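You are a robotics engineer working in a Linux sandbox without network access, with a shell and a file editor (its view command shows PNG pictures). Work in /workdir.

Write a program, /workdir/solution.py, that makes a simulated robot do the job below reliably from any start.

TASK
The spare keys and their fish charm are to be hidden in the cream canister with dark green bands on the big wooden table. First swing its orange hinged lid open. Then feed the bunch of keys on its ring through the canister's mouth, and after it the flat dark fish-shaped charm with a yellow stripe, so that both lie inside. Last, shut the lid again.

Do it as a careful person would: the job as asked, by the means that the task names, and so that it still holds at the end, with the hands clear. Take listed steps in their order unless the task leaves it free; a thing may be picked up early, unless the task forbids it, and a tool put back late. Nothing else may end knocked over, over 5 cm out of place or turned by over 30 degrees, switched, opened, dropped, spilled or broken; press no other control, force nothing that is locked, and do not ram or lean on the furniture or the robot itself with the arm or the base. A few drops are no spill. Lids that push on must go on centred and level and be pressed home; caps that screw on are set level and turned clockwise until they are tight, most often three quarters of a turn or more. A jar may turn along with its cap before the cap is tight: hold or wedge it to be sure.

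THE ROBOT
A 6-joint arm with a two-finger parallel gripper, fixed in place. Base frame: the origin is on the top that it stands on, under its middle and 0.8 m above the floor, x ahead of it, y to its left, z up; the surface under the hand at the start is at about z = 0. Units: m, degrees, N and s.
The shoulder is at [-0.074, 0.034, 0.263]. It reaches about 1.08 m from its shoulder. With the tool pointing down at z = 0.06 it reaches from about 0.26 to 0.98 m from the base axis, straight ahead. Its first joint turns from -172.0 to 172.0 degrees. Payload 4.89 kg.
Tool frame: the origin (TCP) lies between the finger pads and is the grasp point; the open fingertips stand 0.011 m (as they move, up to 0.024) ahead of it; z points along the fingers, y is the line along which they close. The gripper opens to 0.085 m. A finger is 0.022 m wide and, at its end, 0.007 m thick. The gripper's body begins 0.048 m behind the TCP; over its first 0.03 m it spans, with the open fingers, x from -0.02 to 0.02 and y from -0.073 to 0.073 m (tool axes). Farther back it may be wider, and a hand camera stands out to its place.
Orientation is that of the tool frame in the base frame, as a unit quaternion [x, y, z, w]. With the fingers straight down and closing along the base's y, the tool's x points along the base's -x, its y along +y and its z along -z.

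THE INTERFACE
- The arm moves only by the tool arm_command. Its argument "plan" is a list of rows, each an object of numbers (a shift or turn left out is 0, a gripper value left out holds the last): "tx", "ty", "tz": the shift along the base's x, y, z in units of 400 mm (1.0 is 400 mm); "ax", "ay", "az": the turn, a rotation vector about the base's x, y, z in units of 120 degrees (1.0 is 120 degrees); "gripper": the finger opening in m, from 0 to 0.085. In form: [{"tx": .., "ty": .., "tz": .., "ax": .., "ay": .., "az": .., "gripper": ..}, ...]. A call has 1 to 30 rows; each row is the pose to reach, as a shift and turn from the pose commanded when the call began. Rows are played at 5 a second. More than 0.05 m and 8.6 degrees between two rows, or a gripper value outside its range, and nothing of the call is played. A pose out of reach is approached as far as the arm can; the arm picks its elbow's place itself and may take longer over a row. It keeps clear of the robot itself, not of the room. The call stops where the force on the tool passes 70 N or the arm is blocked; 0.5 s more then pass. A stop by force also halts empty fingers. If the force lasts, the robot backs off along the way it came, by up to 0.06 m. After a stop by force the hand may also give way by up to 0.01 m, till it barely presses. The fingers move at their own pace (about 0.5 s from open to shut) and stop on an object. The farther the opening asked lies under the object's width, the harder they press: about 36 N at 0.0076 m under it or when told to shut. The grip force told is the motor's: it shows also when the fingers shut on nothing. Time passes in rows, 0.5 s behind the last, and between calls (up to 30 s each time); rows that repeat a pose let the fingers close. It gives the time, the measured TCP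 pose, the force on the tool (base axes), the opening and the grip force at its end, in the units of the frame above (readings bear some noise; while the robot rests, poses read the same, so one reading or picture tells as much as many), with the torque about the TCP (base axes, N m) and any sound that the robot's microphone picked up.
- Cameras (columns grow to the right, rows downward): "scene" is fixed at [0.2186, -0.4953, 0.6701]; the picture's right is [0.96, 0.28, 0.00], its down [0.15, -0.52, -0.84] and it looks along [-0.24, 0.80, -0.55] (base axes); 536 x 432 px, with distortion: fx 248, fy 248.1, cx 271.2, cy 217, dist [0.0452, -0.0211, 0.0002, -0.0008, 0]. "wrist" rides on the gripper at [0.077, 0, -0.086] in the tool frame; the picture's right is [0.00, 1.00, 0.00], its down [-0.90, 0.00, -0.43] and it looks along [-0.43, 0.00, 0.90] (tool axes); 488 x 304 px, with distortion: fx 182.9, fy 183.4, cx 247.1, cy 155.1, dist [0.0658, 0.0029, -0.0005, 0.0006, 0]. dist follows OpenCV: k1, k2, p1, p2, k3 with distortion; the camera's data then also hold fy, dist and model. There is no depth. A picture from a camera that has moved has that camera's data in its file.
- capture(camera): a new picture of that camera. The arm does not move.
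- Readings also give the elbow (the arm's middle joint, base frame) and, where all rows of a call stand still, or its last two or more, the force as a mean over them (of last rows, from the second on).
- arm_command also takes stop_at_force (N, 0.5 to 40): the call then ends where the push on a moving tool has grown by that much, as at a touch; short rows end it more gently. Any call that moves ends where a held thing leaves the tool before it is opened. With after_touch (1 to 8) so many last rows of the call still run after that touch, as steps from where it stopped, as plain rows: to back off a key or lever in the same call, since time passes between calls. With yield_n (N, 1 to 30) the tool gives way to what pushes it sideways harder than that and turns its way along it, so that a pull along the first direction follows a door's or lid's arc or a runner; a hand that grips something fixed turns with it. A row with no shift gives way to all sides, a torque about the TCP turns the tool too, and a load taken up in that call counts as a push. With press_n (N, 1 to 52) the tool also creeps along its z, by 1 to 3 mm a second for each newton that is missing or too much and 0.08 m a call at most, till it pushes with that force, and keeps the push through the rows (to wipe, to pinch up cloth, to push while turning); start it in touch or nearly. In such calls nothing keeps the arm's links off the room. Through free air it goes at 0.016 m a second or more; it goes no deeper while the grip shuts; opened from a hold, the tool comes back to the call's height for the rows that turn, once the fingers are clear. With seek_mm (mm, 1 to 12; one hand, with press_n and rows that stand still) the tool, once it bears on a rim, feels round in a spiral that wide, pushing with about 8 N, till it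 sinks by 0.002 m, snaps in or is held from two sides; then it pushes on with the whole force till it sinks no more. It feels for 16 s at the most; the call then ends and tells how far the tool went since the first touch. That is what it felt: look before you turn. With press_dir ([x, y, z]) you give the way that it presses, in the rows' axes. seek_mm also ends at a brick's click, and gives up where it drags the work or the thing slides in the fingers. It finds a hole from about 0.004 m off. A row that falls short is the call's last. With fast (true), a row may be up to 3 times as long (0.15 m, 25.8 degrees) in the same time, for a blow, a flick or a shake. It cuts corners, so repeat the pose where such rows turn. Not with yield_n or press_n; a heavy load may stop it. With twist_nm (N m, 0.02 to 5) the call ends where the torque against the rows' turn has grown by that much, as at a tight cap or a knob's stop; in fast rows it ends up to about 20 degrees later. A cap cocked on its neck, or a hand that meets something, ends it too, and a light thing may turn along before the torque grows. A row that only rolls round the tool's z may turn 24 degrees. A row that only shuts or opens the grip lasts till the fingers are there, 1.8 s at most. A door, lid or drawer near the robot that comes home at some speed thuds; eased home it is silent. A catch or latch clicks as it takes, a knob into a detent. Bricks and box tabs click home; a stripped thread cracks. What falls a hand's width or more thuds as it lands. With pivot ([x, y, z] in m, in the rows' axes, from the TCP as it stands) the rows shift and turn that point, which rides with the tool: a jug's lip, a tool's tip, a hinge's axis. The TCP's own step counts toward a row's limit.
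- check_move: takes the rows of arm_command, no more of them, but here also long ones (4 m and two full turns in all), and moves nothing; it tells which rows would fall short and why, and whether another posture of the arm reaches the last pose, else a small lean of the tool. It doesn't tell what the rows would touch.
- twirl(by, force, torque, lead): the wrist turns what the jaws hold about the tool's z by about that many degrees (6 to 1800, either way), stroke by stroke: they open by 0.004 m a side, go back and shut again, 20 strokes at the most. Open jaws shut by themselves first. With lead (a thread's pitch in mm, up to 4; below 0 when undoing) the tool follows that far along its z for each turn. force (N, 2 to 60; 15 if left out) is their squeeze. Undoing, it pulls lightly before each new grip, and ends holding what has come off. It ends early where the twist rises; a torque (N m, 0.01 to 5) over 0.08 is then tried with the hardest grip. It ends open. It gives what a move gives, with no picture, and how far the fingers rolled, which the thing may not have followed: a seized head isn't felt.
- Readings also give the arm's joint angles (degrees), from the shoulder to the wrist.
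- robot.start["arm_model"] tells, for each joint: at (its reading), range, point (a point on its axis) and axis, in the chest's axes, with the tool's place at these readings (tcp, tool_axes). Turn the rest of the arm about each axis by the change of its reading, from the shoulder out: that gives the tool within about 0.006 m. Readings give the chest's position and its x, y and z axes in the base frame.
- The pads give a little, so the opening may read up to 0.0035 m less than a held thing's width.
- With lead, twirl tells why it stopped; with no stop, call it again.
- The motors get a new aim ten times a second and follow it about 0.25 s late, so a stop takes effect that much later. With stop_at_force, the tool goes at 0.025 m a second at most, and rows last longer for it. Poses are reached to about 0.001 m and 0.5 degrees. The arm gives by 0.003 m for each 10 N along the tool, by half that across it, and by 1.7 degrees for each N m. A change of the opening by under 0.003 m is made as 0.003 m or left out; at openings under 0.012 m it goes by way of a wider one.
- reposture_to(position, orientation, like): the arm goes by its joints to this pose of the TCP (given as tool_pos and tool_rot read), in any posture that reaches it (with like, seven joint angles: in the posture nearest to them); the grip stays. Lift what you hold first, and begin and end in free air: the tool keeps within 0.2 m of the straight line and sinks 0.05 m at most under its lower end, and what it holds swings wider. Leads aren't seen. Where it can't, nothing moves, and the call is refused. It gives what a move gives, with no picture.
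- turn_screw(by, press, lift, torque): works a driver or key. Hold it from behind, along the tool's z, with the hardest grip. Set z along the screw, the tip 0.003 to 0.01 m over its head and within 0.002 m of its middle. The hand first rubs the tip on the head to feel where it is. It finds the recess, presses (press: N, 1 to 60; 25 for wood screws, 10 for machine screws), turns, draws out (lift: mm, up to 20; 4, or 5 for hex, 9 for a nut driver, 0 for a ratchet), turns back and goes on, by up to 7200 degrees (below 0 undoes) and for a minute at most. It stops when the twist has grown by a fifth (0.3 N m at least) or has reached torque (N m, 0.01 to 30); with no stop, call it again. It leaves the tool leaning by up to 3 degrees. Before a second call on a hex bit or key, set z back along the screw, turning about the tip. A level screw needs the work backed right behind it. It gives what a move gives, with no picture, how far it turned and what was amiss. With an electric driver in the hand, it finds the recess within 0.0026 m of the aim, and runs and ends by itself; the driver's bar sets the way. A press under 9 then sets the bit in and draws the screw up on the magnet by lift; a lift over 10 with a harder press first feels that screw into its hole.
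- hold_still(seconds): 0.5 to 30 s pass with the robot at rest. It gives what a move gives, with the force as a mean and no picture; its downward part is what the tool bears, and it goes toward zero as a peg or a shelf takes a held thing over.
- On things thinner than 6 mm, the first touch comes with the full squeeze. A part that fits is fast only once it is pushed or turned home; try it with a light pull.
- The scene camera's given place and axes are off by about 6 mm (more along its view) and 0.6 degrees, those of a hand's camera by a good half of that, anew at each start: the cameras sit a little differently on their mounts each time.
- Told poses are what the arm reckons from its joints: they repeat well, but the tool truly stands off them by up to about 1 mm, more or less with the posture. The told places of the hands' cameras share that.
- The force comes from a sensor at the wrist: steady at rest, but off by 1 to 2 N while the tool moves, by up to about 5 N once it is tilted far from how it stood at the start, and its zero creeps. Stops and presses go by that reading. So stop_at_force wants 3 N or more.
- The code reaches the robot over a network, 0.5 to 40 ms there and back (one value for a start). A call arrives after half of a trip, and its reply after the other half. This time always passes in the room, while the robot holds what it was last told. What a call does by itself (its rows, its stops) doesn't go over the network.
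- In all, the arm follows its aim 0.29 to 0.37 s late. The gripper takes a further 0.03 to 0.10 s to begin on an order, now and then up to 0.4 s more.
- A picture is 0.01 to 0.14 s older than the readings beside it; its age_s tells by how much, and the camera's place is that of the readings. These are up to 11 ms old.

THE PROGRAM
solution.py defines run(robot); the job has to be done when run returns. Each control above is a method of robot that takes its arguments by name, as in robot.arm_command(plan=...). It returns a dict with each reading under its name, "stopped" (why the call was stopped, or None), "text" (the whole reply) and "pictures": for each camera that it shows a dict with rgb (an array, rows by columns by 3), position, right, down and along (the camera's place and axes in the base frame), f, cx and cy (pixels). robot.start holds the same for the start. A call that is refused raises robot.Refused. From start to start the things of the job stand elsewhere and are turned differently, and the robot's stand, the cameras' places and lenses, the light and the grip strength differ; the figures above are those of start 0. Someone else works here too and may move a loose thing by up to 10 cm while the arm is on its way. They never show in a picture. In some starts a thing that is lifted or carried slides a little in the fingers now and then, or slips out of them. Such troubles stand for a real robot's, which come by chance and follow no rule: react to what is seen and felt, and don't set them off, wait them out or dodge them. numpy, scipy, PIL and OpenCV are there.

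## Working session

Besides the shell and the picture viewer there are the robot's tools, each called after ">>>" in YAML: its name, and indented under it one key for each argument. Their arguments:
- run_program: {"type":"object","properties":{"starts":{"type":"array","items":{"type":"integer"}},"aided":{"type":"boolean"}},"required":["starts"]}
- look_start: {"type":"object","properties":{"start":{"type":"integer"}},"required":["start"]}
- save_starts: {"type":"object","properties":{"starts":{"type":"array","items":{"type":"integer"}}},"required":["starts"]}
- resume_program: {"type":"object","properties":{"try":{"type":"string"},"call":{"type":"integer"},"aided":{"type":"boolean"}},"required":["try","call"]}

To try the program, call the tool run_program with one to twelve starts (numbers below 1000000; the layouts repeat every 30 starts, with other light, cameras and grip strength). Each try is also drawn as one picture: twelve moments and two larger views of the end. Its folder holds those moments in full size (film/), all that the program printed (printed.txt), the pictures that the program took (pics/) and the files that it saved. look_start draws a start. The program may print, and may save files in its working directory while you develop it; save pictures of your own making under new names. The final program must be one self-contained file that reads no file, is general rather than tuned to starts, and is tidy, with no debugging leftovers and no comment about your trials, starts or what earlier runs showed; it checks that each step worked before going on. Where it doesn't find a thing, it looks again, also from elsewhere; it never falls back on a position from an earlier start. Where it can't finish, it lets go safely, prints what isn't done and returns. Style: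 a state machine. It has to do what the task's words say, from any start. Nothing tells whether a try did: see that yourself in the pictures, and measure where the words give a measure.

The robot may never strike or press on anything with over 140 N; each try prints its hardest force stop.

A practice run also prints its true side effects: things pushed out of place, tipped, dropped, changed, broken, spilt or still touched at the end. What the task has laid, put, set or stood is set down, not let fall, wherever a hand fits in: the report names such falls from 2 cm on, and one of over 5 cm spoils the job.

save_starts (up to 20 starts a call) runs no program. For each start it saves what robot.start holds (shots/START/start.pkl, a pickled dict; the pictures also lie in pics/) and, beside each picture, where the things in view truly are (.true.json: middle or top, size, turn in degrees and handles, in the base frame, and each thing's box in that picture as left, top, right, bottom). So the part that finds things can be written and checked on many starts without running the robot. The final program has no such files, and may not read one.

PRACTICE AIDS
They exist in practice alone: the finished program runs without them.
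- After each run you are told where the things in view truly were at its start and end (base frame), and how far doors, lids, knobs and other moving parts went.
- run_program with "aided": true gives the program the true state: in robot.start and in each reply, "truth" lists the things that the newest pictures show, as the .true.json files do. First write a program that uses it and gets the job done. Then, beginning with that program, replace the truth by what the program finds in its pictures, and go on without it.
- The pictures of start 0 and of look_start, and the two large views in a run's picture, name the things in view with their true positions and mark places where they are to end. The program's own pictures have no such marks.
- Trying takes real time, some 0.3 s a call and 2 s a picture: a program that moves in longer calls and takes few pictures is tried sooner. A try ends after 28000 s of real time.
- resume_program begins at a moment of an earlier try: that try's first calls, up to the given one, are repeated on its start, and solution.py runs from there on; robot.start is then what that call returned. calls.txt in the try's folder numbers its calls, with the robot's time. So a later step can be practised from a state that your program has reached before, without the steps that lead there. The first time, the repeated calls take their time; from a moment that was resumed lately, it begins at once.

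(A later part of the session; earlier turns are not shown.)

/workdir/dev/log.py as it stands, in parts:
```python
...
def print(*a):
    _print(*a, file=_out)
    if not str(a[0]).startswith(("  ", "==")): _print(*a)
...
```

```bash
cd /workdir; grep -v "follow_canister\|survey_can" runs/037_start206/log.txt | awk '/== feed/ && !a {a=1} {if(a) print}' | sed -n 1,200p | cut -c1-210
```

```text
== feed bunch of keys can -0.0115 0.6491 yaw 80.2 lid 103.3 cpu 10.9
    52 t117.0 rows 5  p [0.0904 0.4632 0.1745] err [ 0.  -0.4  0.1] F [0.3, 0.2, -0.5] op 0.0089  
    53 t120.7 rows 15 {'stop_at_force': 7.0} p [0.0811 0.5157 0.1955] err [ 0.6  0.  -0.2] F [-0.6, -0.2, -0.9] op 0.0084  
    54 t122.7 rows 15 {'stop_at_force': 7.0} p [0.0767 0.5426 0.211 ] err [  1.1 -27.1 -16.8] F [0.2, -0.2, -0.5] op 0.0 stopped in row 8: the held thing left the tool; th ['heard: thud']
    55 t123.6 rows 1  p [0.0775 0.5403 0.2098] err [ 0.1 -0.2  0.4] F [-0.2, -0.3, -0.6] op 0.0  
    56 t124.5 rows 1  p [0.0778 0.5368 0.2078] err [ 0.  -0.2  0.5] F [-0.4, 0.6, -0.6] op 0.0  
FEED: the bunch of keys slipped out of the fingers
== check_canister bunch of keys can -0.0115 0.6491 yaw 80.2 lid 103.3 cpu 12.3
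    57 t125.7 rows 2  p [0.0776 0.5365 0.2665] err [-0.2 -0.5  0.3] F [-0.1, 0.3, -0.2] op 0.0  
    58 t134.9 rows 15 {'stop_at_force': 7.0} p [-0.0582  0.6754  0.2673] err [-0.  -0.7 -0.6] F [0.5, 0.5, -0.6] op 0.0  
   pic 59 eye [-0.0115  0.6499  0.3701] keys [0.059, 0.51, 0.003] 79.0/0 gnet [0.0, 0.843, 0.003] -90.0/0 ster [-0.013, 0.646, 0.065] 170.0/0  lid [-0.025, 0.579, 0.183] 104.0/None
== find_thing bunch of keys can -0.0122 0.6486 yaw 80.3 lid 103.0 cpu 13.2
      mark_shift [ 0.7 -0.5 -0. ]
      find bunch of keys 0.0622 0.5115 yaw 82.0 face 0
== pick bunch of keys can -0.0122 0.6486 yaw 80.3 lid 103.0 cpu 15.4
    60 t145.1 rows 11 {'stop_at_force': 7.0} p [0.0543 0.599  0.2076] err [ 0.5 -0.4 -0.2] F [-0.2, 0.4, -0.1] op 0.0  
    61 t151.4 rows 10 {'stop_at_force': 7.0} p [0.1002 0.549  0.1211] err [-0.1 -0.6 -0.3] F [0.0, 0.9, -0.3] op 0.0  
   pic 62 eye [0.0623 0.5127 0.2239] keys [0.059, 0.51, 0.003] 79.0/0 gnet [0.0, 0.843, 0.003] -90.0/0 ster [-0.013, 0.646, 0.065] 170.0/0  lid [-0.025, 0.579, 0.183] 104.0/None
      mark_shift [ 1.5  1.1 -0. ]
      find bunch of keys 0.0592 0.5115 yaw 81.0 face 0
    63 t153.9 rows 5  p [0.0922 0.5527 0.2908] err [ 0.  -0.3  0.4] F [-0.4, 0.7, -0.9] op 0.0167  
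    64 t156.1 rows 4 {'stop_at_force': 7.0} p [0.1156 0.5284 0.2766] err [ 0.3 -0.4 -0.1] F [0.3, -0.2, -0.4] op 0.0167  
    65 t158.3 rows 8  p [0.155  0.4815 0.2553] err [ 0.2 -0.7  0.6] F [0.9, 0.5, 1.1] op 0.0167  
    66 t169.8 rows 9 {'stop_at_force': 7.0} p [0.0647 0.5452 0.076 ] err [ 0.1 -0.4  0. ] F [0.8, -0.3, 0.6] op 0.0167  
   pic 67 eye [0.0498 0.4547 0.1449] keys [0.059, 0.51, 0.003] 79.0/0 gnet [0.0, 0.843, 0.003] -90.0/0 ster [-0.013, 0.646, 0.065] 170.0/0  lid [-0.025, 0.579, 0.183] 104.0/None
      mark_shift [ 1.1  1.3 -0. ]
      find bunch of keys 0.0601 0.5115 yaw 79.0 face 0
      grasp 0.032 0.0 180 tilt -12 cost 0.70
    68 t171.2 rows 1  p [0.0661 0.5453 0.0611] err [-0.6 -0.1  0.2] F [-0.2, -0.1, 0.5] op 0.0167  
    69 t173.2 rows 7 {'stop_at_force': 4.0} p [0.0665 0.5453 0.035 ] err [-0.2 -0.1  0.1] F [0.1, 0.0, 0.6] op 0.0167  
    70 t176.2 rows 15 {'stop_at_force': 4.0} p [0.0666 0.5456 0.0262] err [-0.1  0.2  5.3] F [0.2, -0.1, 1.1] op 0.0167 stopped in row 12: the force on the tool changed b 
    71 t177.1 rows 1  p [0.0673 0.5448 0.027 ] err [ 0.6 -0.6  0.1] F [0.2, 0.2, 0.4] op 0.0167  
    72 t178.3 rows 2  p [0.0673 0.5448 0.0269] err [ 0.6 -0.6  0. ] F [0.0, 0.1, 0.7] op 0.0084  
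    73 t180.2 rows 6  p [0.0673 0.5443 0.0771] err [ 0.  -0.5  0.2] F [0.2, 0.2, -0.1] op 0.0084  
== feed bunch of keys can -0.0122 0.6486 yaw 80.3 lid 103.0 cpu 17.4
    74 t182.9 rows 6  p [0.0707 0.4689 0.158 ] err [  0.3  14.8 -18.1] F [-0.1, 0.1, 0.1] op 0.0 stopped in row 6: the held thing left the tool; th 
    75 t183.9 rows 2  p [0.0701 0.4841 0.1431] err [-0.5 -0.1  0.1] F [0.2, -0.1, 0.5] op 0.0  
    76 t185.0 rows 2  p [0.0699 0.4993 0.1268] err [-0.3  0.   0.3] F [0.2, 0.3, 0.5] op 0.0  
FEED: the bunch of keys slipped out of the fingers
== check_canister bunch of keys can -0.0122 0.6486 yaw 80.3 lid 103.0 cpu 18.5
    77 t186.2 rows 2  p [0.0697 0.499  0.2062] err [-0.5 -0.3  0.1] F [-0.1, 0.1, 0.3] op 0.0  
    78 t189.6 rows 4 {'stop_at_force': 7.0} p [0.0608 0.565  0.2244] err [ 0.1 -0.1  0.4] F [0.2, -0.5, 0.1] op 0.0  
    79 t191.7 rows 7  p [0.0343 0.6755 0.268 ] err [-0.2 -0.1  0.1] F [0.3, 0.1, -0.7] op 0.0  
    80 t193.0 rows 3 {'stop_at_force': 7.0} p [0.0344 0.6753 0.2681] err [-0.1 -0.3  0.2] F [0.3, 0.1, -0.1] op 0.0  
   pic 81 eye [-0.0116  0.6501  0.3707] keys [0.015, 0.518, 0.003] 111.0/0 gnet [0.0, 0.843, 0.003] -90.0/0 ster [-0.013, 0.646, 0.065] 170.0/0  lid [-0.025, 0.579, 0.183] 104.0/None
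== find_thing bunch of keys can -0.0123 0.6489 yaw 80.7 lid 102.8 cpu 19.5
      find None
    82 t204.1 rows 6 {'stop_at_force': 7.0} p [0.1073 0.5168 0.2437] err [-0.3  0.   0.2] F [-0.3, 0.4, 0.2] op 0.0  
    83 t205.2 rows 2  p [0.1151 0.4552 0.235 ] err [-0.8  0.4  0.1] F [-0.1, -0.1, 0.6] op 0.0  
    84 t207.7 rows 4 {'stop_at_force': 7.0} p [0.1157 0.4251 0.2309] err [-0.1  0.1 -0. ] F [-0.2, 0.3, 0.2] op 0.0  
   pic 85 eye [0.0692 0.3705 0.3206] keys [0.015, 0.518, 0.003] 111.0/0 gnet [0.0, 0.843, 0.003] -90.0/0 ster [-0.013, 0.646, 0.065] 170.0/0  lid [-0.025, 0.579, 0.183] 104.0/None
      mark_shift [-0.1  3.   0. ]
      find bunch of keys 0.0153 0.5193 yaw 112.0 face 0
== pick bunch of keys can -0.0123 0.6489 yaw 80.7 lid 102.8 cpu 23.9
    86 t212.0 rows 6 {'stop_at_force': 7.0} p [0.0892 0.4407 0.2202] err [0.  0.2 0.1] F [0.0, 0.5, 0.1] op 0.0  
    87 t213.5 rows 4  p [0.0694 0.4519 0.2149] err [-0.1  0.6  0.3] F [-0.1, -0.4, 0.5] op 0.0  
    88 t217.0 rows 11 {'stop_at_force': 7.0} p [0.0049 0.4809 0.2071] err [0.4 0.1 0.6] F [0.2, 0.5, 0.5] op 0.0  
    89 t223.0 rows 10 {'stop_at_force': 7.0} p [-0.0311  0.4924  0.1216] err [0.3 0.  0.2] F [0.5, 0.3, 0.9] op 0.0  
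   pic 90 eye [0.0156 0.5204 0.2244] keys [0.015, 0.518, 0.003] 111.0/0 gnet [0.0, 0.843, 0.003] -90.0/0 ster [-0.013, 0.646, 0.065] 170.0/0  lid [-0.025, 0.579, 0.183] 104.0/None
      mark_shift [0.7 3.7 0. ]
      find bunch of keys 0.0162 0.5202 yaw 112.0 face 0
    91 t227.7 rows 17  p [0.0714 0.4752 0.2901] err [0.1 0.3 0.5] F [-0.3, 0.2, 0.3] op 0.0167  
    92 t241.3 rows 11 {'stop_at_force': 7.0} p [-0.0176  0.5313  0.077 ] err [-0.   0.3  0.4] F [-0.1, 0.0, 0.4] op 0.0167  
   pic 93 eye [0.0674 0.4702 0.1255] keys [0.015, 0.518, 0.003] 111.0/0 gnet [0.0, 0.843, 0.003] -90.0/0 ster [-0.013, 0.646, 0.065] 170.0/0  lid [-0.025, 0.579, 0.183] 104.0/None
      mark_shift [0.4 1.2 0. ]
      find bunch of keys 0.0162 0.5202 yaw 112.0 face 0
      grasp 0.0235 0.0278 212 tilt -24 cost 2.55
    94 t242.8 rows 1  p [-0.0176  0.5311  0.0621] err [-0.   0.1  0.6] F [-0.4, 0.1, 1.0] op 0.0167  
    95 t244.9 rows 7 {'stop_at_force': 4.0} p [-0.0175  0.5312  0.0359] err [0.1 0.2 0.4] F [-0.2, -0.3, 0.9] op 0.0167  
    96 t248.0 rows 15 {'stop_at_force': 4.0} p [-0.0173  0.5314  0.0266] err [0.3 0.4 5.1] F [-0.6, -0.1, 1.4] op 0.0167 stopped in row 13: the force on the tool changed b 
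    97 t248.8 rows 1  p [-0.0177  0.5305  0.0273] err [-0.1 -0.5  0. ] F [-0.5, 0.0, 0.7] op 0.0167  
    98 t250.1 rows 2  p [-0.0177  0.5305  0.0272] err [-0.1 -0.5 -0.1] F [-0.1, -0.1, 0.7] op 0.0084  
    99 t251.6 rows 5  p [-0.0179  0.5303  0.077 ] err [-0.2 -0.2 -0.2] F [-1.0, -0.1, 0.1] op 0.0 stopped in row 5: the held thing left the tool; th 
MOVED call 99 t 252 pick bunch of keys [0.015, 0.518] 110.0 -> [0.004, 0.53] 114.0 tool [-0.02  0.53  0.03] [-0.02  0.53  0.08]
PICK: the bunch of keys slipped out of the fingers
== find_thing bunch of keys can -0.0123 0.6489 yaw 80.7 lid 102.8 cpu 25.5
   100 t255.4 rows 2 {'stop_at_force': 7.0} p [-0.0126  0.4696  0.0754] err [ 0.2 -0.3 -0.5] F [0.0, 0.2, 0.3] op 0.0  
   101 t257.0 rows 5  p [-0.0127  0.4694  0.2712] err [ 0.1 -0.5 -0. ] F [-0.1, 0.3, 0.0] op 0.0  
   102 t264.6 rows 13 {'stop_at_force': 7.0} p [-0.0546  0.4866  0.2324] err [-0.3 -0.3 -0.2] F [-0.1, 0.0, 0.8] op 0.0  
   pic 103 eye [-0.0035  0.4325  0.3206] keys [0.004, 0.53, 0.003] 114.0/0 gnet [0.0, 0.843, 0.003] -90.0/0 ster [-0.013, 0.646, 0.065] 170.0/0  lid [-0.025, 0.579, 0.183] 104.0/None
      mark_shift [ 0.7  2.3 -0. ]
      find bunch of keys 0.0057 0.5310 yaw 116.0 face 0
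== pick bunch of keys can -0.0123 0.6489 yaw 80.7 lid 102.8 cpu 28.5
   104 t273.1 rows 12 {'stop_at_force': 7.0} p [-0.0432  0.4897  0.1218] err [ 0.4 -0.3 -0.3] F [-0.1, 0.3, 1.2] op 0.0  
   pic 105 eye [0.0112 0.4821 0.2238] keys [0.004, 0.53, 0.003] 114.0/0 gnet [0.0, 0.843, 0.003] -90.0/0 ster [-0.013, 0.646, 0.065] 170.0/0  lid [-0.025, 0.579, 0.183] 104.0/None
      mark_shift [ 0.8  3.  -0. ]
      find bunch of keys 0.0051 0.5316 yaw 115.0 face 0
   106 t275.9 rows 7  p [-0.0393  0.4931  0.2888] err [ 0.  -0.2 -0.4] F [0.0, 0.4, 0.4] op 0.0167  
   107 t279.6 rows 6 {'stop_at_force': 7.0} p [0.0358 0.4869 0.2876] err [ 0.4 -0.3 -0.4] F [-0.4, 0.2, 0.6] op 0.0167  
   108 t280.7 rows 2  p [0.0586 0.484  0.2899] err [-0.2  0.1 -0.3] F [-0.1, 0.1, 0.6] op 0.0167  
   109 t292.9 rows 8 {'stop_at_force': 7.0} p [0.0012 0.5215 0.0717] err [-0.  -0.7  0.3] F [-0.3, -0.1, 0.2] op 0.0167  
   110 t293.8 rows 1  p [-0.0274  0.539   0.0767] err [-0.4 -0.2  0.2] F [-0.3, -0.3, 0.3] op 0.0167  
   111 t294.8 rows 2 {'stop_at_force': 7.0} p [-0.0272  0.5388  0.0766] err [-0.2 -0.4  0.1] F [-0.6, 0.1, 0.1] op 0.0167  
   pic 112 eye [0.0653 0.4809 0.1136] keys [0.004, 0.53, 0.003] 114.0/0 gnet [0.0, 0.843, 0.003] -90.0/0 ster [-0.013, 0.646, 0.065] 170.0/0  lid [-0.025, 0.579, 0.183] 104.0/None
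      mark_shift [-0.2  0.9  0. ]
      find bunch of keys 0.0057 0.5316 yaw 116.0 face 0
      grasp 0.0235 0.0278 212 tilt -30 cost 4.05
   113 t296.3 rows 1  p [-0.0262  0.5382  0.0607] err [ 0.3 -0.4 -0.7] F [-0.6, -0.2, 0.6] op 0.0167  
   114 t298.3 rows 7 {'stop_at_force': 4.0} p [-0.0263  0.5385  0.0353] err [ 0.2 -0.1 -0.1] F [-0.6, -0.1, 0.4] op 0.0167  
   115 t301.2 rows 15 {'stop_at_force': 4.0} p [-0.0262  0.5384  0.0265] err [ 0.3 -0.2  5.1] F [-0.6, -0.4, 1.0] op 0.0167 stopped in row 12: the force on the tool changed b 
   116 t302.1 rows 1  p [-0.0261  0.5386  0.0275] err [ 0.4 -0.   0.3] F [-0.5, 0.1, 0.8] op 0.0167  
   117 t303.3 rows 2  p [-0.0261  0.5386  0.0275] err [ 0.4 -0.   0.3] F [-0.6, 0.0, 0.8] op 0.0089  
   118 t305.2 rows 6  p [-0.0265  0.5384  0.0773] err [-0.4 -0.2 -0.2] F [-0.8, -0.4, -0.5] op 0.0089  
== feed bunch of keys can -0.0123 0.6489 yaw 80.7 lid 102.8 cpu 30.3
FEED: the bunch of keys does not fit through the mouth as it is held
== set_aside bunch of keys can -0.0123 0.6489 yaw 80.7 lid 102.8 cpu 31.4
   119 t310.4 rows 16  p [0.0166 0.5078 0.3001] err [-0.6  0.3 -0.4] F [0.0, -0.1, 0.3] op 0.0089  
   120 t321.5 rows 13 {'stop_at_force': 7.0} p [-0.0124  0.4958  0.0779] err [-0.3 -0.1  0.4] F [-0.4, -0.3, -0.1] op 0.0089  
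   121 t324.0 rows 9 {'stop_at_force': 4.0} p [-0.0123  0.4962  0.0353] err [-0.2  0.3  0.8] F [-0.7, -0.3, 0.0] op 0.0089  
   122 t326.9 rows 14 {'stop_at_force': 4.0} p [-0.0127  0.4962  0.0266] err [-0.6  0.3  5.1] F [-0.4, -0.4, 0.9] op 0.0089 stopped in row 12: the force on the tool changed b 
   123 t328.1 rows 2  p [-0.0127  0.4962  0.0266] err [0. 0. 0.] F [-0.4, -0.4, 0.8] op 0.0175  
   124 t329.4 rows 3  p [-0.0125  0.496   0.0767] err [ 0.2 -0.2  0.1] F [-0.5, 0.1, 0.2] op 0.0175  
== pick bunch of keys can -0.0123 0.6489 yaw 80.7 lid 102.8 cpu 31.8
   125 t331.3 rows 3  p [-0.0128  0.4957  0.1765] err [-0.1 -0.5 -0.1] F [-0.5, -0.1, 0.3] op 0.0175  
   126 t334.3 rows 11 {'stop_at_force': 7.0} p [-0.0302  0.4741  0.1712] err [ 0.5 -0.5  0.1] F [0.5, 0.3, 0.6] op 0.0175  
   127 t335.3 rows 1  p [-0.0323  0.4744  0.1768] err [ 0.  -0.6  0.6] F [1.2, 0.1, 0.3] op 0.0175  
   128 t338.6 rows 4 {'stop_at_force': 7.0} p [-0.0325  0.4746  0.1216] err [-0.2 -0.4  0.2] F [0.2, 0.8, 1.1] op 0.0175  
   pic 129 eye [0.0195 0.4899 0.2243] keys [0.018, 0.488, 0.003] 114.0/0 gnet [0.0, 0.843, 0.003] -90.0/0 ster [-0.013, 0.646, 0.065] 170.0/0  lid [-0.025, 0.579, 0.183] 104.0/None
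      mark_shift [ 0.5  3.2 -0. ]
      find bunch of keys 0.0191 0.4904 yaw 115.0 face 0
   130 t342.2 rows 12  p [0.0801 0.4491 0.2905] err [ 0.8 -0.6 -0. ] F [0.6, 0.6, 0.3] op 0.0175  
   131 t355.3 rows 10 {'stop_at_force': 7.0} p [-0.016   0.4999  0.0749] err [ 0.2 -0.2 -0.3] F [0.3, -0.1, 0.7] op 0.0175  
   pic 132 eye [0.0555 0.455  0.1532] keys [0.018, 0.488, 0.003] 114.0/0 gnet [0.0, 0.843, 0.003] -90.0/0 ster [-0.013, 0.646, 0.065] 170.0/0  lid [-0.025, 0.579, 0.183] 104.0/None
      mark_shift [ 0.3  1.7 -0. ]
      find bunch of keys 0.0191 0.4904 yaw 116.0 face 0
      grasp 0.0235 0.0278 212 tilt -6 cost 0.85
   133 t356.6 rows 1  p [-0.0159  0.499   0.0602] err [ 0.5 -0.5  0.1] F [0.3, 0.2, 0.5] op 0.0175  
   134 t358.7 rows 7 {'stop_at_force': 4.0} p [-0.0162  0.4992  0.0343] err [ 0.2 -0.3  0.2] F [0.2, -0.7, 0.5] op 0.0175  
   135 t361.8 rows 15 {'stop_at_force': 4.0} p [-0.0159  0.4998  0.0255] err [0.5 0.3 5.4] F [0.5, -0.2, 1.4] op 0.0175 stopped in row 13: the force on the tool changed b 
   136 t362.6 rows 1  p [-0.0165  0.499   0.026 ] err [-0.1 -0.5 -0.2] F [0.0, 0.0, 0.5] op 0.0175  
   137 t363.9 rows 2  p [-0.0165  0.499   0.0259] err [-0.1 -0.5 -0.3] F [-0.4, -0.6, 0.4] op 0.0089  
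   138 t365.3 rows 5  p [-0.0166  0.4986  0.0694] err [-0.1 -0.4 -6.5] F [0.1, -0.4, 0.3] op 0.0 stopped in row 5: the held thing left the tool; th 
MOVED call 138 t 365 pick bunch of keys [0.018, 0.488] 114.0 -> [0.013, 0.49] 115.0 tool [-0.02  0.5   0.03] [-0.02  0.5   0.07]
PICK: the bunch of keys slipped out of the fingers
== find_thing bunch of keys can -0.0123 0.6489 yaw 80.7 lid 102.8 cpu 33.4
   139 t369.7 rows 16  p [-0.0257  0.5162  0.2939] err [-0.4  0.   0. ] F [0.1, 0.1, 0.2] op 0.0  
   140 t373.5 rows 5 {'stop_at_force': 7.0} p [-0.0253  0.5166  0.2281] err [-0.   0.4  0.7] F [0.6, 0.1, 0.3] op 0.0  
   pic 141 eye [-0.009   0.4508  0.321 ] keys [0.013, 0.49, 0.003] 115.0/0 gnet [0.0, 0.843, 0.003] -90.0/0 ster [-0.013, 0.646, 0.065] 170.0/0  lid [-0.025, 0.579, 0.183] 104.0/None
      mark_shift [ 0.1  3.5 -0. ]
      find bunch of keys 0.0147 0.4908 yaw 116.0 face 0
== pick bunch of keys can -0.0123 0.6489 yaw 80.7 lid 102.8 cpu 36.5
   142 t377.4 rows 1  p [-0.0255  0.5165  0.2353] err [-0.2  0.3 -0. ] F [0.9, 0.1, -0.1] op 0.0  
   143 t385.9 rows 19 {'stop_at_force': 7.0} p [-0.0379  0.4769  0.1214] err [-0.6  0.  -0. ] F [0.2, 0.3, 0.7] op 0.0  
   pic 144 eye [0.0143 0.4925 0.2239] keys [0.013, 0.49, 0.003] 115.0/0 gnet [0.0, 0.843, 0.003] -90.0/0 ster [-0.013, 0.646, 0.065] 170.0/0  lid [-0.025, 0.579, 0.183] 104.0/None
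      mark_shift [-0.1  3.1  0. ]
      find bunch of keys 0.0153 0.4917 yaw 117.0 face 0
   145 t389.7 rows 12  p [0.0755 0.4503 0.2913] err [-0.1 -0.2  0.8] F [0.4, 0.8, 0.1] op 0.0167  
   146 t402.7 rows 10 {'stop_at_force': 7.0} p [-0.0207  0.5006  0.0758] err [-0.3  0.4  0.6] F [0.2, 0.0, 0.0] op 0.0167  
   pic 147 eye [0.0529 0.4575 0.1538] keys [0.013, 0.49, 0.003] 115.0/0 gnet [0.0, 0.843, 0.003] -90.0/0 ster [-0.013, 0.646, 0.065] 170.0/0  lid [-0.025, 0.579, 0.183] 104.0/None
      mark_shift [ 0.3  1.8 -0. ]
      find bunch of keys 0.0147 0.4917 yaw 117.0 face 0
      grasp 0.0235 0.0278 212 tilt -6 cost 0.85
   148 t403.9 rows 1  p [-0.0212  0.5005  0.0608] err [-0.2  0.3  0.7] F [0.2, 0.1, 1.1] op 0.0167  
   149 t406.0 rows 7 {'stop_at_force': 4.0} p [-0.0214  0.5003  0.0344] err [-0.4  0.1  0.3] F [0.1, 0.6, 0.9] op 0.0167  
   150 t408.9 rows 15 {'stop_at_force': 4.0} p [-0.0214  0.5007  0.0255] err [-0.4  0.5  5.4] F [0.0, 0.3, 0.4] op 0.0167 stopped in row 12: the force on the tool changed b 
   151 t409.8 rows 1  p [-0.0208  0.4999  0.0265] err [ 0.2 -0.3  0.3] F [0.2, 0.5, 0.0] op 0.0167  
   152 t411.1 rows 2  p [-0.0209  0.4998  0.0265] err [ 0.1 -0.4  0.3] F [-0.1, 0.1, 0.4] op 0.0089  
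   153 t412.6 rows 6  p [-0.0208  0.4995  0.0652] err [  0.1  -0.3 -11.3] F [0.1, 0.1, -0.2] op 0.0 stopped in row 5: the held thing left the tool; th 
MOVED call 153 t 413 pick bunch of keys [0.014, 0.49] 115.0 -> [0.01, 0.492] 116.0 tool [-0.02  0.5   0.03] [-0.02  0.5   0.07]
PICK: the bunch of keys slipped out of the fingers
== find_thing bunch of keys can -0.0123 0.6489 yaw 80.7 lid 102.8 cpu 38.2
   154 t415.0 rows 7  p [-0.0052  0.4395  0.2697] err [ 0.1 -0.4 -0.5] F [0.3, 0.5, -0.1] op 0.0  
   155 t424.0 rows 15 {'stop_at_force': 7.0} p [-0.0294  0.5172  0.2277] err [-0.2  0.1  0.3] F [0.2, 0.2, 0.0] op 0.0  
   pic 156 eye [-0.0122  0.4519  0.3209] keys [0.01, 0.492, 0.003] 116.0/0 gnet [0.0, 0.843, 0.003] -90.0/0 ster [-0.013, 0.646, 0.065] 170.0/0  lid [-0.025, 0.579, 0.183] 104.0/None
      mark_shift [-0.4  3.5 -0. ]
      find bunch of keys 0.0123 0.4929 yaw 118.0 face 0
== pick bunch of keys can -0.0123 0.6489 yaw 80.7 lid 102.8 cpu 40.7
   157 t427.2 rows 1  p [-0.0292  0.5169  0.235 ] err [-0.  -0.2 -0.3] F [0.2, 0.3, -0.2] op 0.0  
   158 t434.5 rows 19 {'stop_at_force': 7.0} p [-0.0395  0.4789  0.1519] err [ 0.2 -0.1  0.5] F [0.7, 0.5, 0.6] op 0.0  
   pic 159 eye [0.013  0.4939 0.2544] keys [0.01, 0.492, 0.003] 116.0/0 gnet [0.0, 0.843, 0.003] -90.0/0 ster [-0.013, 0.646, 0.065] 170.0/0  lid [-0.025, 0.579, 0.183] 104.0/None
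      mark_shift [ 0.1  2.9 -0. ]
      find bunch of keys 0.0123 0.4938 yaw 118.0 face 0
   160 t438.1 rows 12  p [0.0727 0.4527 0.2906] err [-0.2  0.1  0.1] F [-0.1, 0.7, 0.3] op 0.0167  
   161 t451.2 rows 10 {'stop_at_force': 7.0} p [-0.0235  0.5018  0.0757] err [0.  0.2 0.5] F [0.5, -0.2, 0.2] op 0.0167  
   pic 162 eye [0.0508 0.4605 0.1539] keys [0.01, 0.492, 0.003] 116.0/0 gnet [0.0, 0.843, 0.003] -90.0/0 ster [-0.013, 0.646, 0.065] 170.0/0  lid [-0.025, 0.579, 0.183] 104.0/None
      mark_shift [ 0.2  1.9 -0. ]
      find bunch of keys 0.0117 0.4938 yaw 119.0 face 0
      grasp 0.0235 0.0278 212 tilt -6 cost 0.88
   163 t452.6 rows 1  p [-0.0242  0.5011  0.0599] err [ 0.   0.1 -0.2] F [0.3, -0.1, 0.4] op 0.0167  
   164 t454.7 rows 7 {'stop_at_force': 4.0} p [-0.0242  0.5012  0.034 ] err [ 0.   0.2 -0.1] F [0.3, 0.4, 0.7] op 0.0167  
   165 t457.6 rows 15 {'stop_at_force': 4.0} p [-0.0242  0.5016  0.0253] err [0.  0.6 5.2] F [0.0, 0.4, 1.1] op 0.0167 stopped in row 12: the force on the tool changed b 
   166 t458.4 rows 1  p [-0.0243  0.5003  0.0263] err [-0.1 -0.7  0.3] F [0.4, 0.6, 0.3] op 0.0167  
   167 t459.7 rows 2  p [-0.0244  0.5003  0.0264] err [-0.2 -0.7  0.4] F [0.1, 0.2, 0.3] op 0.0089  
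   168 t461.6 rows 6  p [-0.0245  0.4994  0.0765] err [-0.1 -0.9  0.1] F [-0.1, 0.1, -0.7] op 0.0089  
== feed bunch of keys can -0.0123 0.6489 yaw 80.7 lid 102.8 cpu 42.2
   169 t467.3 rows 16  p [0.0406 0.5205 0.3215] err [-0.  -0.5  0.2] F [0.7, 0.1, -0.5] op 0.0084  
   170 t471.2 rows 16  p [0.0376 0.5964 0.3251] err [-0.  -0.8  0.1] F [1.0, 0.8, -0.5] op 0.0084  
   171 t474.8 rows 15  p [0.018  0.6701 0.3219] err [ 0.2 -0.3  0. ] F [1.0, 0.8, 0.4] op 0.0084  
   172 t481.2 rows 9 {'stop_at_force': 7.0} p [0.0018 0.6375 0.2045] err [-0.3 -0.9  0.3] F [0.6, 1.5, 0.0] op 0.0084  
   pic 173 eye [-0.0531  0.7258  0.2579] keys [-0.02, 0.657, 0.173] -94.0/15 gnet [0.0, 0.843, 0.003] -90.0/0 ster [-0.013, 0.646, 0.065] 170.0/0  lid [-0.025, 0.579, 0.183] 104.0/None
      mark_shift [-1.2 -0.4 -0. ]
   174 t482.6 rows 3 {'stop_at_force': 7.0} p [0.0012 0.6384 0.2042] err [-0.6 -0.6  0.2] F [1.0, 1.0, -0.8] op 0.0084  
   175 t485.5 rows 11 {'stop_at_force': 3.0} p [0.0014 0.6388 0.1605] err [-0.4 -0.2  0.5] F [1.1, 1.1, 0.7] op 0.0089  
   176 t488.2 rows 10 {'stop_at_force': 3.0} p [0.0017 0.6383 0.12  ] err [-0.1 -0.7 -0. ] F [0.4, 1.0, -0.1] op 0.0089  
   pic 177 eye [-0.0533  0.7261  0.1729] keys [-0.022, 0.656, 0.11] -94.0/25 gnet [0.0, 0.843, 0.003] -90.0/0 ster [-0.013, 0.646, 0.065] 170.0/0  lid [-0.025, 0.579, 0.183] 104.0/None
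   178 t489.6 rows 2  p [0.0017 0.6383 0.1201] err [-0.1 -0.7  0.1] F [0.3, 1.1, 0.5] op 0.0175  
   179 t491.2 rows 5  p [0.0014 0.6384 0.2042] err [-0.4 -0.6  0.2] F [0.4, 0.9, -0.5] op 0.0175  
== check_inside bunch of keys can -0.0126 0.6490 yaw 80.7 lid 102.8 cpu 44.4
   180 t495.8 rows 19 {'stop_at_force': 7.0} p [0.0414 0.6484 0.1979] err [ 0.1 -0.6 -0. ] F [-0.1, 0.4, -0.4] op 0.0175  
   pic 181 eye [-0.0119  0.6505  0.3006] keys [-0.018, 0.654, 0.007] -92.0/0 gnet [0.0, 0.843, 0.003] -90.0/0 ster [-0.013, 0.647, 0.065] 170.0/0  lid [-0.025, 0.579, 0.183] 104.1/None
```

```bash
cd /workdir; cat > dev/grip_stats.py <<'EOF'
import glob,re,collections
rows=[]
for f in sorted(glob.glob('/workdir/runs/0[2-9]*/log.txt')):
    run=f.split('/')[-2]
    if run[:3]<'025': continue
    L=open(f).read().split('\n'); cur=None; anyslip=any('slipped' in l for l in L); tgt=None
    for l in L:
        m=re.match(r'== (\w+) (.*?) can',l)
        if m:
            tgt=m.group(2)
            if cur and m.group(1) in('check_inside','lift_lid') or cur and m.group(1)=='pick': rows.append((*cur,'ok')); cur=None
        m=re.match(r'\s+grasp (\S+) (\S+) (\S+) tilt (\S+)',l)
        if m: cur=(run,anyslip,tgt[:5],m.group(1),m.group(3),int(m.group(4)))
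        if cur and 'slipped' in l: rows.append((*cur,'slip '+l.split(':')[0])); cur=None
        if cur and ('missed' in l or 'did not come down' in l): rows.append((*cur,'miss')); cur=None
C=collections.defaultdict(collections.Counter)
for r in rows: C[(r[2],r[3],r[4] if r[2]!='fish' else '')][r[-1]]+=1
for k in sorted(C): print(k,dict(C[k]))
for r in rows:
    if r[-1].startswith('slip') or r[3]=='0.0235': print(r)
EOF
python3 dev/grip_stats.py
```

```text
('bunch', '-0.0056', '0') {'miss': 2}
('bunch', '-0.0056', '180') {'miss': 1}
('bunch', '-0.0215', '0') {'miss': 2}
('bunch', '-0.0215', '180') {'miss': 2}
('bunch', '-0.025', '0') {'miss': 1, 'slip ring25 0 24 FAIL the bunch of keys slipped out of the fingers': 1}
('bunch', '-0.03', '0') {'miss': 1, 'slip ring30 0 0 FAIL the bunch of keys slipped out of the fingers': 1}
('bunch', '-0.03', '180') {'miss': 3}
('bunch', '0.0205', '148') {'miss': 1}
('bunch', '0.0205', '212') {'ok': 13, 'miss': 3, 'slip PICK': 2, 'slip FEED': 3}
('bunch', '0.0235', '212') {'slip outer FAIL the bunch of keys slipped out of the fingers z 0.075': 3, 'slip outer FAIL the bunch of keys slipped out of the fingers z 0.060': 1, 'slip outer FAIL the bunch of keys slipped out of the fingers z 0.065': 1, 'slip outer FAIL the bunch of keys slipped out of the fingers z 0.130': 1, 'slip outer FAIL the bunch of keys slipped out of the fingers z 0.063': 1, 'ok': 6, 'slip PICK': 3}
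('bunch', '0.032', '180') {'ok': 47, 'slip FEED': 7, 'slip PICK': 7, 'miss': 5, 'slip middle FAIL the bunch of keys slipped out of the fingers z 0.067': 1, 'slip middle FAIL the bunch of keys slipped out of the fingers z 0.064': 1}
('fish', '-0.005', '') {'ok': 88}
('fish', '0.029', '') {'ok': 1}
('025_start63', True, 'bunch', '0.032', '180', 0, 'slip FEED')
('025_start76', True, 'bunch', '0.032', '180', 0, 'slip PICK')
('026_start66', True, 'bunch', '0.032', '180', 0, 'slip PICK')
('028_start70', True, 'bunch', '-0.025', '0', 24, 'slip ring25 0 24 FAIL the bunch of keys slipped out of the fingers')
('028_start70', True, 'bunch', '-0.03', '0', 0, 'slip ring30 0 0 FAIL the bunch of keys slipped out of the fingers')
('029_start84', True, 'bunch', '0.032', '180', 0, 'slip PICK')
('029_start88', True, 'bunch', '0.032', '180', 0, 'slip FEED')
('029_start88', True, 'bunch', '0.032', '180', 0, 'slip PICK')
('029_start88', True, 'bunch', '0.032', '180', 0, 'slip FEED')
('030_start18', True, 'bunch', '0.0205', '212', 0, 'slip PICK')
('030_start56', True, 'bunch', '0.032', '180', 0, 'slip FEED')
('030_start63', True, 'bunch', '0.0205', '212', 0, 'slip FEED')
('030_start66', True, 'bunch', '0.0205', '212', 0, 'slip FEED')
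('030_start66', True, 'bunch', '0.032', '180', 9, 'slip PICK')
('030_start76', True, 'bunch', '0.0205', '212', 0, 'slip FEED')
('031_start90', True, 'bunch', '0.032', '180', -12, 'slip PICK')
('031_start93', True, 'bunch', '0.0205', '212', 0, 'slip PICK')
('033_start208', True, 'bunch', '0.032', '180', 0, 'slip middle FAIL the bunch of keys slipped out of the fingers z 0.067')
('033_start208', True, 'bunch', '0.0235', '212', 0, 'slip outer FAIL the bunch of keys slipped out of the fingers z 0.075')
('033_start208', True, 'bunch', '0.032', '180', 0, 'slip middle FAIL the bunch of keys slipped out of the fingers z 0.064')
('033_start208', True, 'bunch', '0.0235', '212', 0, 'slip outer FAIL the bunch of keys slipped out of the fingers z 0.060')
('033_start63', True, 'bunch', '0.0235', '212', 0, 'slip outer FAIL the bunch of keys slipped out of the fingers z 0.065')
('033_start63', True, 'bunch', '0.0235', '212', 0, 'slip outer FAIL the bunch of keys slipped out of the fingers z 0.075')
('033_start63', True, 'bunch', '0.0235', '212', 0, 'slip outer FAIL the bunch of keys slipped out of the fingers z 0.075')
('033_start63', True, 'bunch', '0.0235', '212', 0, 'slip outer FAIL the bunch of keys slipped out of the fingers z 0.130')
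('033_start63', True, 'bunch', '0.0235', '212', 0, 'slip outer FAIL the bunch of keys slipped out of the fingers z 0.063')
('034_start202', False, 'bunch', '0.0235', '212', 0, 'ok')
('034_start203', False, 'bunch', '0.0235', '212', 0, 'ok')
('037_start206', True, 'bunch', '0.032', '180', 0, 'slip FEED')
('037_start206', True, 'bunch', '0.032', '180', -12, 'slip FEED')
('037_start206', True, 'bunch', '0.0235', '212', -24, 'slip PICK')
('037_start206', True, 'bunch', '0.0235', '212', -30, 'ok')
('037_start206', True, 'bunch', '0.0235', '212', -6, 'slip PICK')
('037_start206', True, 'bunch', '0.0235', '212', -6, 'slip PICK')
('037_start206', True, 'bunch', '0.0235', '212', -6, 'ok')
('037_start313', False, 'bunch', '0.0235', '212', 0, 'ok')
('037_start322', False, 'bunch', '0.0235', '212', 0, 'ok')
('037_start326', True, 'bunch', '0.032', '180', 0, 'slip FEED')
('037_start63', True, 'bunch', '0.032', '180', 0, 'slip PICK')
```

```bash
cd /workdir; sed -n 95,135p runs/037_start332/log.txt | cut -c1-240
```

```text
    58 t146.4 rows 1  p [0.4918 0.512  0.0272] err [ 0.3 -0.8  0. ] F [0.8, 0.6, 0.3] op 0.0168  
    59 t147.6 rows 2  p [0.4918 0.512  0.0269] err [ 0.3 -0.8 -0.3] F [0.4, 0.7, -0.2] op 0.0084  
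    60 t149.3 rows 5  p [0.4917 0.5118 0.077 ] err [-0.1 -0.2  0.1] F [0.6, 0.2, -1.1] op 0.0084  
== feed bunch of keys can 0.5895 0.5468 yaw 118.1 lid 102.0 cpu 11.6
    61 t152.0 rows 4  p [0.4915 0.5115 0.1765] err [-0.3 -0.5 -0. ] F [0.6, 0.4, -1.2] op 0.0084  
    62 t154.9 rows 3 {'stop_at_force': 7.0} p [0.5433 0.5266 0.1876] err [ 0.1 -0.7 -0.1] F [-0.1, 0.5, -1.0] op 0.0084  
    63 t156.3 rows 4  p [0.6021 0.546  0.2122] err [-0.3 -0.3  0.2] F [-0.3, 1.4, -0.9] op 0.0084  
MOVED call 63 t 156 feed tea canister [0.563, 0.592] -150.0 -> [0.569, 0.584] -131.0 tool [0.54 0.53 0.19] [0.6  0.55 0.21]
    64 t157.6 rows 3 {'stop_at_force': 7.0} p [0.6023 0.5459 0.212 ] err [-0.1 -0.4  0. ] F [-0.5, 1.5, -1.1] op 0.0084  
   pic 65 eye [0.4884 0.5503 0.229 ] keys [0.58, 0.547, 0.178] -4.0/22 gnet [0.455, 0.364, 0.003] -134.0/0 ster [0.569, 0.584, 0.065] -130.0/0  lid [0.625, 0.536, 0.181] 110.0/None
      follow_canister 0.5701 0.5853 yaw 118.7 lid 101.8
FEED: the canister is not where it was
== check_canister bunch of keys can 0.5701 0.5853 yaw 118.7 lid 101.8 cpu 13.0
    66 t160.3 rows 9  p [0.6252 0.5703 0.2903] err [-0.6 -0.1  0.1] F [-0.1, 0.4, -0.7] op 0.0084  
    67 t161.7 rows 3 {'stop_at_force': 7.0} p [0.6332 0.5797 0.287 ] err [ 0.  -0.6 -0.3] F [-0.3, 0.3, -0.9] op 0.0084  
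    68 t162.8 rows 2  p [0.636  0.5848 0.2954] err [-0.1 -0.5 -0.1] F [0.1, -0.2, -0.6] op 0.0084  
    69 t164.6 rows 3 {'stop_at_force': 7.0} p [0.6359 0.5848 0.2752] err [-0.2 -0.5 -0.1] F [0.0, -0.1, 0.1] op 0.0084  
   pic 70 eye [0.5702 0.5857 0.3705] keys [0.595, 0.585, 0.268] -2.0/25 gnet [0.455, 0.364, 0.003] -134.0/0 ster [0.569, 0.584, 0.065] -130.0/0  lid [0.625, 0.536, 0.181] 110.0/None
      survey_canister None
CHECK_CANISTER: the canister does not show clearly
== check_canister bunch of keys can 0.5701 0.5853 yaw 118.7 lid 101.8 cpu 14.1
    71 t167.2 rows 5  p [0.6338 0.568  0.3251] err [-0.  -0.3 -0.2] F [-0.1, -0.2, -0.8] op 0.0084  
   pic 72 eye [0.5711 0.5855 0.4207] keys [0.595, 0.579, 0.318] -17.0/25 gnet [0.455, 0.364, 0.003] -134.0/0 ster [0.569, 0.584, 0.065] -130.0/0  lid [0.625, 0.536, 0.181] 110.0/None
      survey_canister None
CHECK_CANISTER: the canister does not show clearly
== check_canister bunch of keys can 0.5701 0.5853 yaw 118.7 lid 101.8 cpu 14.7
    73 t169.9 rows 7  p [0.6076 0.5372 0.3753] err [-0.1 -0.8  0. ] F [0.0, 0.4, -0.3] op 0.0084  
   pic 74 eye [0.5449 0.5549 0.4706] keys [0.568, 0.548, 0.368] -17.0/25 gnet [0.455, 0.364, 0.003] -134.0/0 ster [0.569, 0.584, 0.065] -130.0/0  lid [0.625, 0.536, 0.181] 110.0/None
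      survey_canister None
CHECK_CANISTER: the canister does not show clearly
== check_canister bunch of keys can 0.5701 0.5853 yaw 118.7 lid 101.8 cpu 15.4
    75 t172.5 rows 6  p [0.6552 0.5468 0.3674] err [-0.  -0.4 -0.5] F [0.4, -0.4, 0.3] op 0.0084  
   pic 76 eye [0.6092 0.5742 0.4699] keys [0.62, 0.567, 0.365] -32.0/32 gnet [0.455, 0.364, 0.003] -134.0/0 ster [0.569, 0.584, 0.065] -130.0/0  lid [0.625, 0.536, 0.181] 110.0/None
      survey_canister 0.5681 0.5858 yaw 118.5 lid 104.0
== feed bunch of keys can 0.5681 0.5858 yaw 118.5 lid 104.0 cpu 16.2
    77 t176.2 rows 6  p [0.6382 0.5676 0.296 ] err [ 0.1 -0.4 -0.1] F [0.7, -0.1, -0.4] op 0.0084  
    78 t181.7 rows 13 {'stop_at_force': 7.0} p [0.5801 0.5894 0.2121] err [-0.3 -0.5  0.1] F [2.0, 0.9, -1.1] op 0.0084  
   pic 79 eye [0.4721 0.5545 0.2291] keys [0.559, 0.583, 0.178] 17.0/22 gnet [0.455, 0.364, 0.003] -134.0/0 ster [0.569, 0.584, 0.065] -130.0/0  lid [0.625, 0.536, 0.181] 110.0/None
      follow_canister None
      mark_shift [-0.8 -0.6  0. ]
    80 t183.1 rows 3 {'stop_at_force': 7.0} p [0.5801 0.5894 0.2122] err [-0.7 -0.6 -0.2] F [1.9, 0.8, -1.1] op 0.0084  
```

```bash
cd /workdir; cat src/45_cansight.py
```

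```text
# ------------------------------------------------------------------------- seeing the canister

def lid_outline():
    """Points round the lid and its tab, and the outward directions there, in the lid's frame."""
    around = heading(np.linspace(15, 345, 44) * DEG)
    points, normals = [[HINGE_BACK, 0, 0] + LID_RADIUS * around], [around]
    for side in (-1, 1):
        points.append([(x, side * TAB_WIDTH / 2, 0) for x in TAB_END - np.linspace(0.002, 0.011, 5)])
        normals.append([(0, side, 0)] * 5)
    points.append([(TAB_END, y, 0) for y in np.linspace(-0.008, 0.008, 6)])
    normals.append([(1, 0, 0)] * 6)
    return np.concatenate(points), np.concatenate(normals)


LID_POINTS, LID_NORMALS = lid_outline()


def outline(can, eye):
    """The canister's outline as seen from `eye`: points, outward directions, and the paint inside."""
    lid = can.lid_frame()
    eye_at_lid = (eye - lid[:3, 3]) @ lid[:3, :3]
    edge_shows = ((eye_at_lid - LID_POINTS) * LID_NORMALS).sum(-1) > 0
    lid_points = apply(lid, LID_POINTS + np.outer(edge_shows != (eye_at_lid[2] > 0), LID_THICKNESS * UP))
    lid_normals = LID_NORMALS @ lid[:3, :3].T

    around = circle(1.0, count=48)
    offset = (eye - can.foot) * [1, 1, 0]
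    wall_shows = around @ offset > BODY_RADIUS
    points = can.foot + BODY_RADIUS * around + np.outer(~wall_shows, RIM_HEIGHT * UP)
    normals, tangents = around, np.cross(UP, around)
    if np.linalg.norm(offset) > 1.3 * BODY_RADIUS:
        grazing = np.arccos(BODY_RADIUS / np.linalg.norm(offset))
        sides = heading(np.arctan2(offset[1], offset[0]) + np.repeat([-grazing, grazing], 12))
        heights = np.outer(np.tile(np.linspace(0.01, 0.12, 12), 2), UP)
        points = np.concatenate([points, can.foot + BODY_RADIUS * sides + heights])
        normals, tangents = np.concatenate([normals, sides]), np.concatenate([tangents, np.tile(UP, (24, 1))])
    at_lid = (points - lid[:3, 3]) @ lid[:3, :3]
    part = at_lid[:, 2] / (at_lid[:, 2] - eye_at_lid[2])
    crossing = at_lid + part[:, None] * (eye_at_lid - at_lid)
    beside_lid = np.hypot(crossing[:, 0] - HINGE_BACK, crossing[:, 1]) > LID_RADIUS + 0.002
    free = (part < -0.02) | (part > 1) | beside_lid

    points, normals = np.concatenate([lid_points, points[free]]), np.concatenate([lid_normals, normals[free]])
    across = unit(np.cross(np.concatenate([np.cross(lid[:3, 2], lid_normals), tangents[free]]), eye - points))
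    outward = across * np.sign((across * normals).sum(-1, keepdims=True))
    return points, outward, np.where(np.arange(len(points)) < len(lid_points), ORANGE, CREAM)


def paint_match(picture, can, gap, shifts=np.zeros((1, 3))):
    """For each shift of the canister and each paint: at how many points of its outline the paint
    shows `gap` inside and not `gap` outside, and how many points are in the picture."""
    points, outward, paint = outline(can, picture.eye)
    points = points + shifts[:, None]
    inner, inner_shown = picture.sample(points - gap * outward, picture.paints)
    outer, outer_shown = picture.sample(points + gap * outward, picture.paints)
    counted = (inner_shown & outer_shown)[..., None] * np.eye(2)[paint]
    return (counted * (inner - outer)).sum(1), counted.sum(1)


def search(picture, can, radius, gap):
    """(score, canister) for the best shift of `can` within `radius`."""
    shifts = level_grid(np.zeros(3), radius, gap).reshape(-1, 3)
    matched, count = paint_match(picture, can, gap, shifts)
    scores = matched.sum(-1) / (count.sum(-1) + 30)
    x, y, _ = can.foot + shifts[scores.argmax()]
    return scores.max(), replace(can, x=x, y=y)


def spot_canister(picture):
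    """Look all over the arm's reach for an orange disc on top of a cream body; None if there is none."""
    spots = level_grid(np.zeros(3), 1.12, 0.008)
    score = np.zeros(spots.shape[:2])
    for point, outward in zip(circle(LID_RADIUS, LID_TOP, 8), circle(0.009, count=8)):
        inner, shown = picture.sample(spots + point - outward, picture.paints)
        score += shown * (inner - picture.sample(spots + point + outward, picture.paints)[0])[..., ORANGE]
    reach = np.linalg.norm(spots, axis=-1)
    peaks = (score == cv2.dilate(score, np.ones((7, 7)))) & (reach > 0.3) & (reach < 1.12)
    best = 0.1, None
    for x, y, _ in spots[peaks][np.argsort(-score[peaks])[:40]]:
        can = search(picture, Canister(x, y), 0.018, 0.0045)[1]
        matched, count = paint_match(picture, can, 0.0045)
        likeness = np.maximum(matched[0] / (count[0] + 8), 0).prod()
        if likeness > best[0]:
            best = likeness, can
    return best[1]


def edges(picture, can, reach):
    """Where the picture's colour edges lie, within `reach` pixels of the canister's outline.

    Gives how each outline point moves outward with (x, y, yaw, lid angle, the camera's place on the
    hand), how far outward its edge lies, both in pixels, and how clear that edge is.
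    """
    points, outward, paint = outline(can, picture.eye)
    pixel = np.linalg.norm(points - picture.eye, axis=-1, keepdims=True) / picture.shot["f"]
    steps = np.arange(-reach - 2, reach + 2.1, 0.2)
    profiles = points[:, None] + (pixel * steps)[..., None] * outward[:, None]
    rgb, shown = picture.sample(profiles)
    painted = picture.sample(profiles, picture.paints)[0][np.arange(len(points)), :, paint]
    contrast = np.linalg.norm(rgb[:, 15:-5] - rgb[:, 5:-15], axis=-1)
    strength = contrast * (0.35 + painted[:, :-20]) * (1.2 - painted[:, 20:])
    offsets = steps[10:-10][(strength / (1 + (steps[10:-10] / reach) ** 2)).argmax(-1)]
    lid, of_lid = can.lid_frame(), (paint == ORANGE)[:, None]
    motions = [*np.eye(3)[:2], of_lid * np.cross(UP, points - can.foot),
               of_lid * np.cross(points - lid[:3, 3], lid[:3, 1]), *-picture.tool[:3, :3].T]
    slopes = np.column_stack([(motion * outward).sum(-1) for motion in motions]) / pixel
    keep = shown.all(-1)
    return slopes[keep], offsets[keep], ramp(strength.max(-1), 8, 50)[keep]


def snap(pictures, can, turns=(0, 0), mount_slack=0.0):
    """Fit the canister to the pictures' edges: (canister, the camera's mount error, whether it fits well).

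    `turns` says by how many degrees its yaw and its lid's angle may well be off.
    """
    slack = np.r_[0.01, 0.01, np.multiply(turns, DEG), [mount_slack] * 3] + 1e-6
    start = np.r_[can.x, can.y, can.yaw, can.angle, pictures[0].mount_error]
    values = start.copy()
    for reach in (9, 6, 4, 3, 2, 2):
        found = [edges(picture.correct(values[4:]), Canister(*values[:4]), reach) for picture in pictures]
        slopes, offsets, clearness = map(np.concatenate, zip(*found))
        step = np.zeros(7)
        for scale in (reach, reach / 2, reach / 4):
            weighted = slopes.T * clearness / (1 + ((offsets - slopes @ step) / scale) ** 2) ** 2
            step = np.linalg.solve(weighted @ slopes + np.diag(slack ** -2.0),
                                   weighted @ offsets + (start - values) / slack ** 2)
        values += step
    fitting = (clearness * (np.abs(offsets - slopes @ step) < 1)).sum()
    return Canister(*values[:3], max(values[3], 0.0)), values[4:], fitting > max(0.55 * len(offsets), 30)


def best_turn(pictures, can, name, choices, gap, least_gain=0.0):
    """The canister with that choice for its yaw or its lid's angle which the paints bear out best."""
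    def score(trial):
        return sum(paint_match(picture, trial, gap)[0].sum() for picture in pictures)

    best = max((replace(can, **{name: choice}) for choice in choices), key=score)
    return best if score(best) >= score(can) + least_gain else can


def best_yaw(pictures, can, gap):
    """As glare can hide the lid's tab, the yaw changes only if the pictures clearly speak for it."""
    return best_turn(pictures, can, "yaw", wrap(can.yaw + np.arange(-180, 180, 2) * DEG), gap, 6.0)


def measure_shut_canister(pictures, guess):
    """(canister, the camera's mount error) from two pictures taken with the hand turned about, or None."""
    first, second = [search(picture, guess, 0.11, 0.005)[1] for picture in pictures]
    can = replace(first, x=(first.x + second.x) / 2, y=(first.y + second.y) / 2)
    can = snap(pictures, can, mount_slack=0.004)[0]
    can, mount_error, fits = snap(pictures, best_yaw(pictures, can, 0.002), (5, 0), 0.004)
    return (can, mount_error) if fits and np.linalg.norm(mount_error[:2]) < 0.009 else None


def follow_canister(picture, can):
    """The canister, with its lid as it was, wherever this picture shows it nearby; else None."""
    seen, _, fits = snap([picture], search(picture, can, 0.11, 0.006)[1], (1, 1))
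    return seen if fits else None


def canister_is_missing(picture, can):
    """Whether the picture shows the canister's place without it."""
    matched, count = paint_match(picture, can, 0.006)
    return count.sum() > 35 and matched.sum() < 0.2 * count.sum()


def survey_canister(picture, can):
    """The canister's place, turn and lid angle from a picture that shows all of it; else None."""
    angles = np.arange(0, 121, 2) * DEG
    seen = max((search(picture, replace(can, angle=angle), 0.13, 0.007) for angle in (can.angle, *angles[::9])),
               key=lambda item: item[0])[1]
    for gap in (0.005, 0.003):
        seen = best_turn([picture], seen, "angle", angles, gap)
        seen, _, fits = snap([picture], best_yaw([picture], seen, gap), (4, 4))
    return seen if fits else None
```

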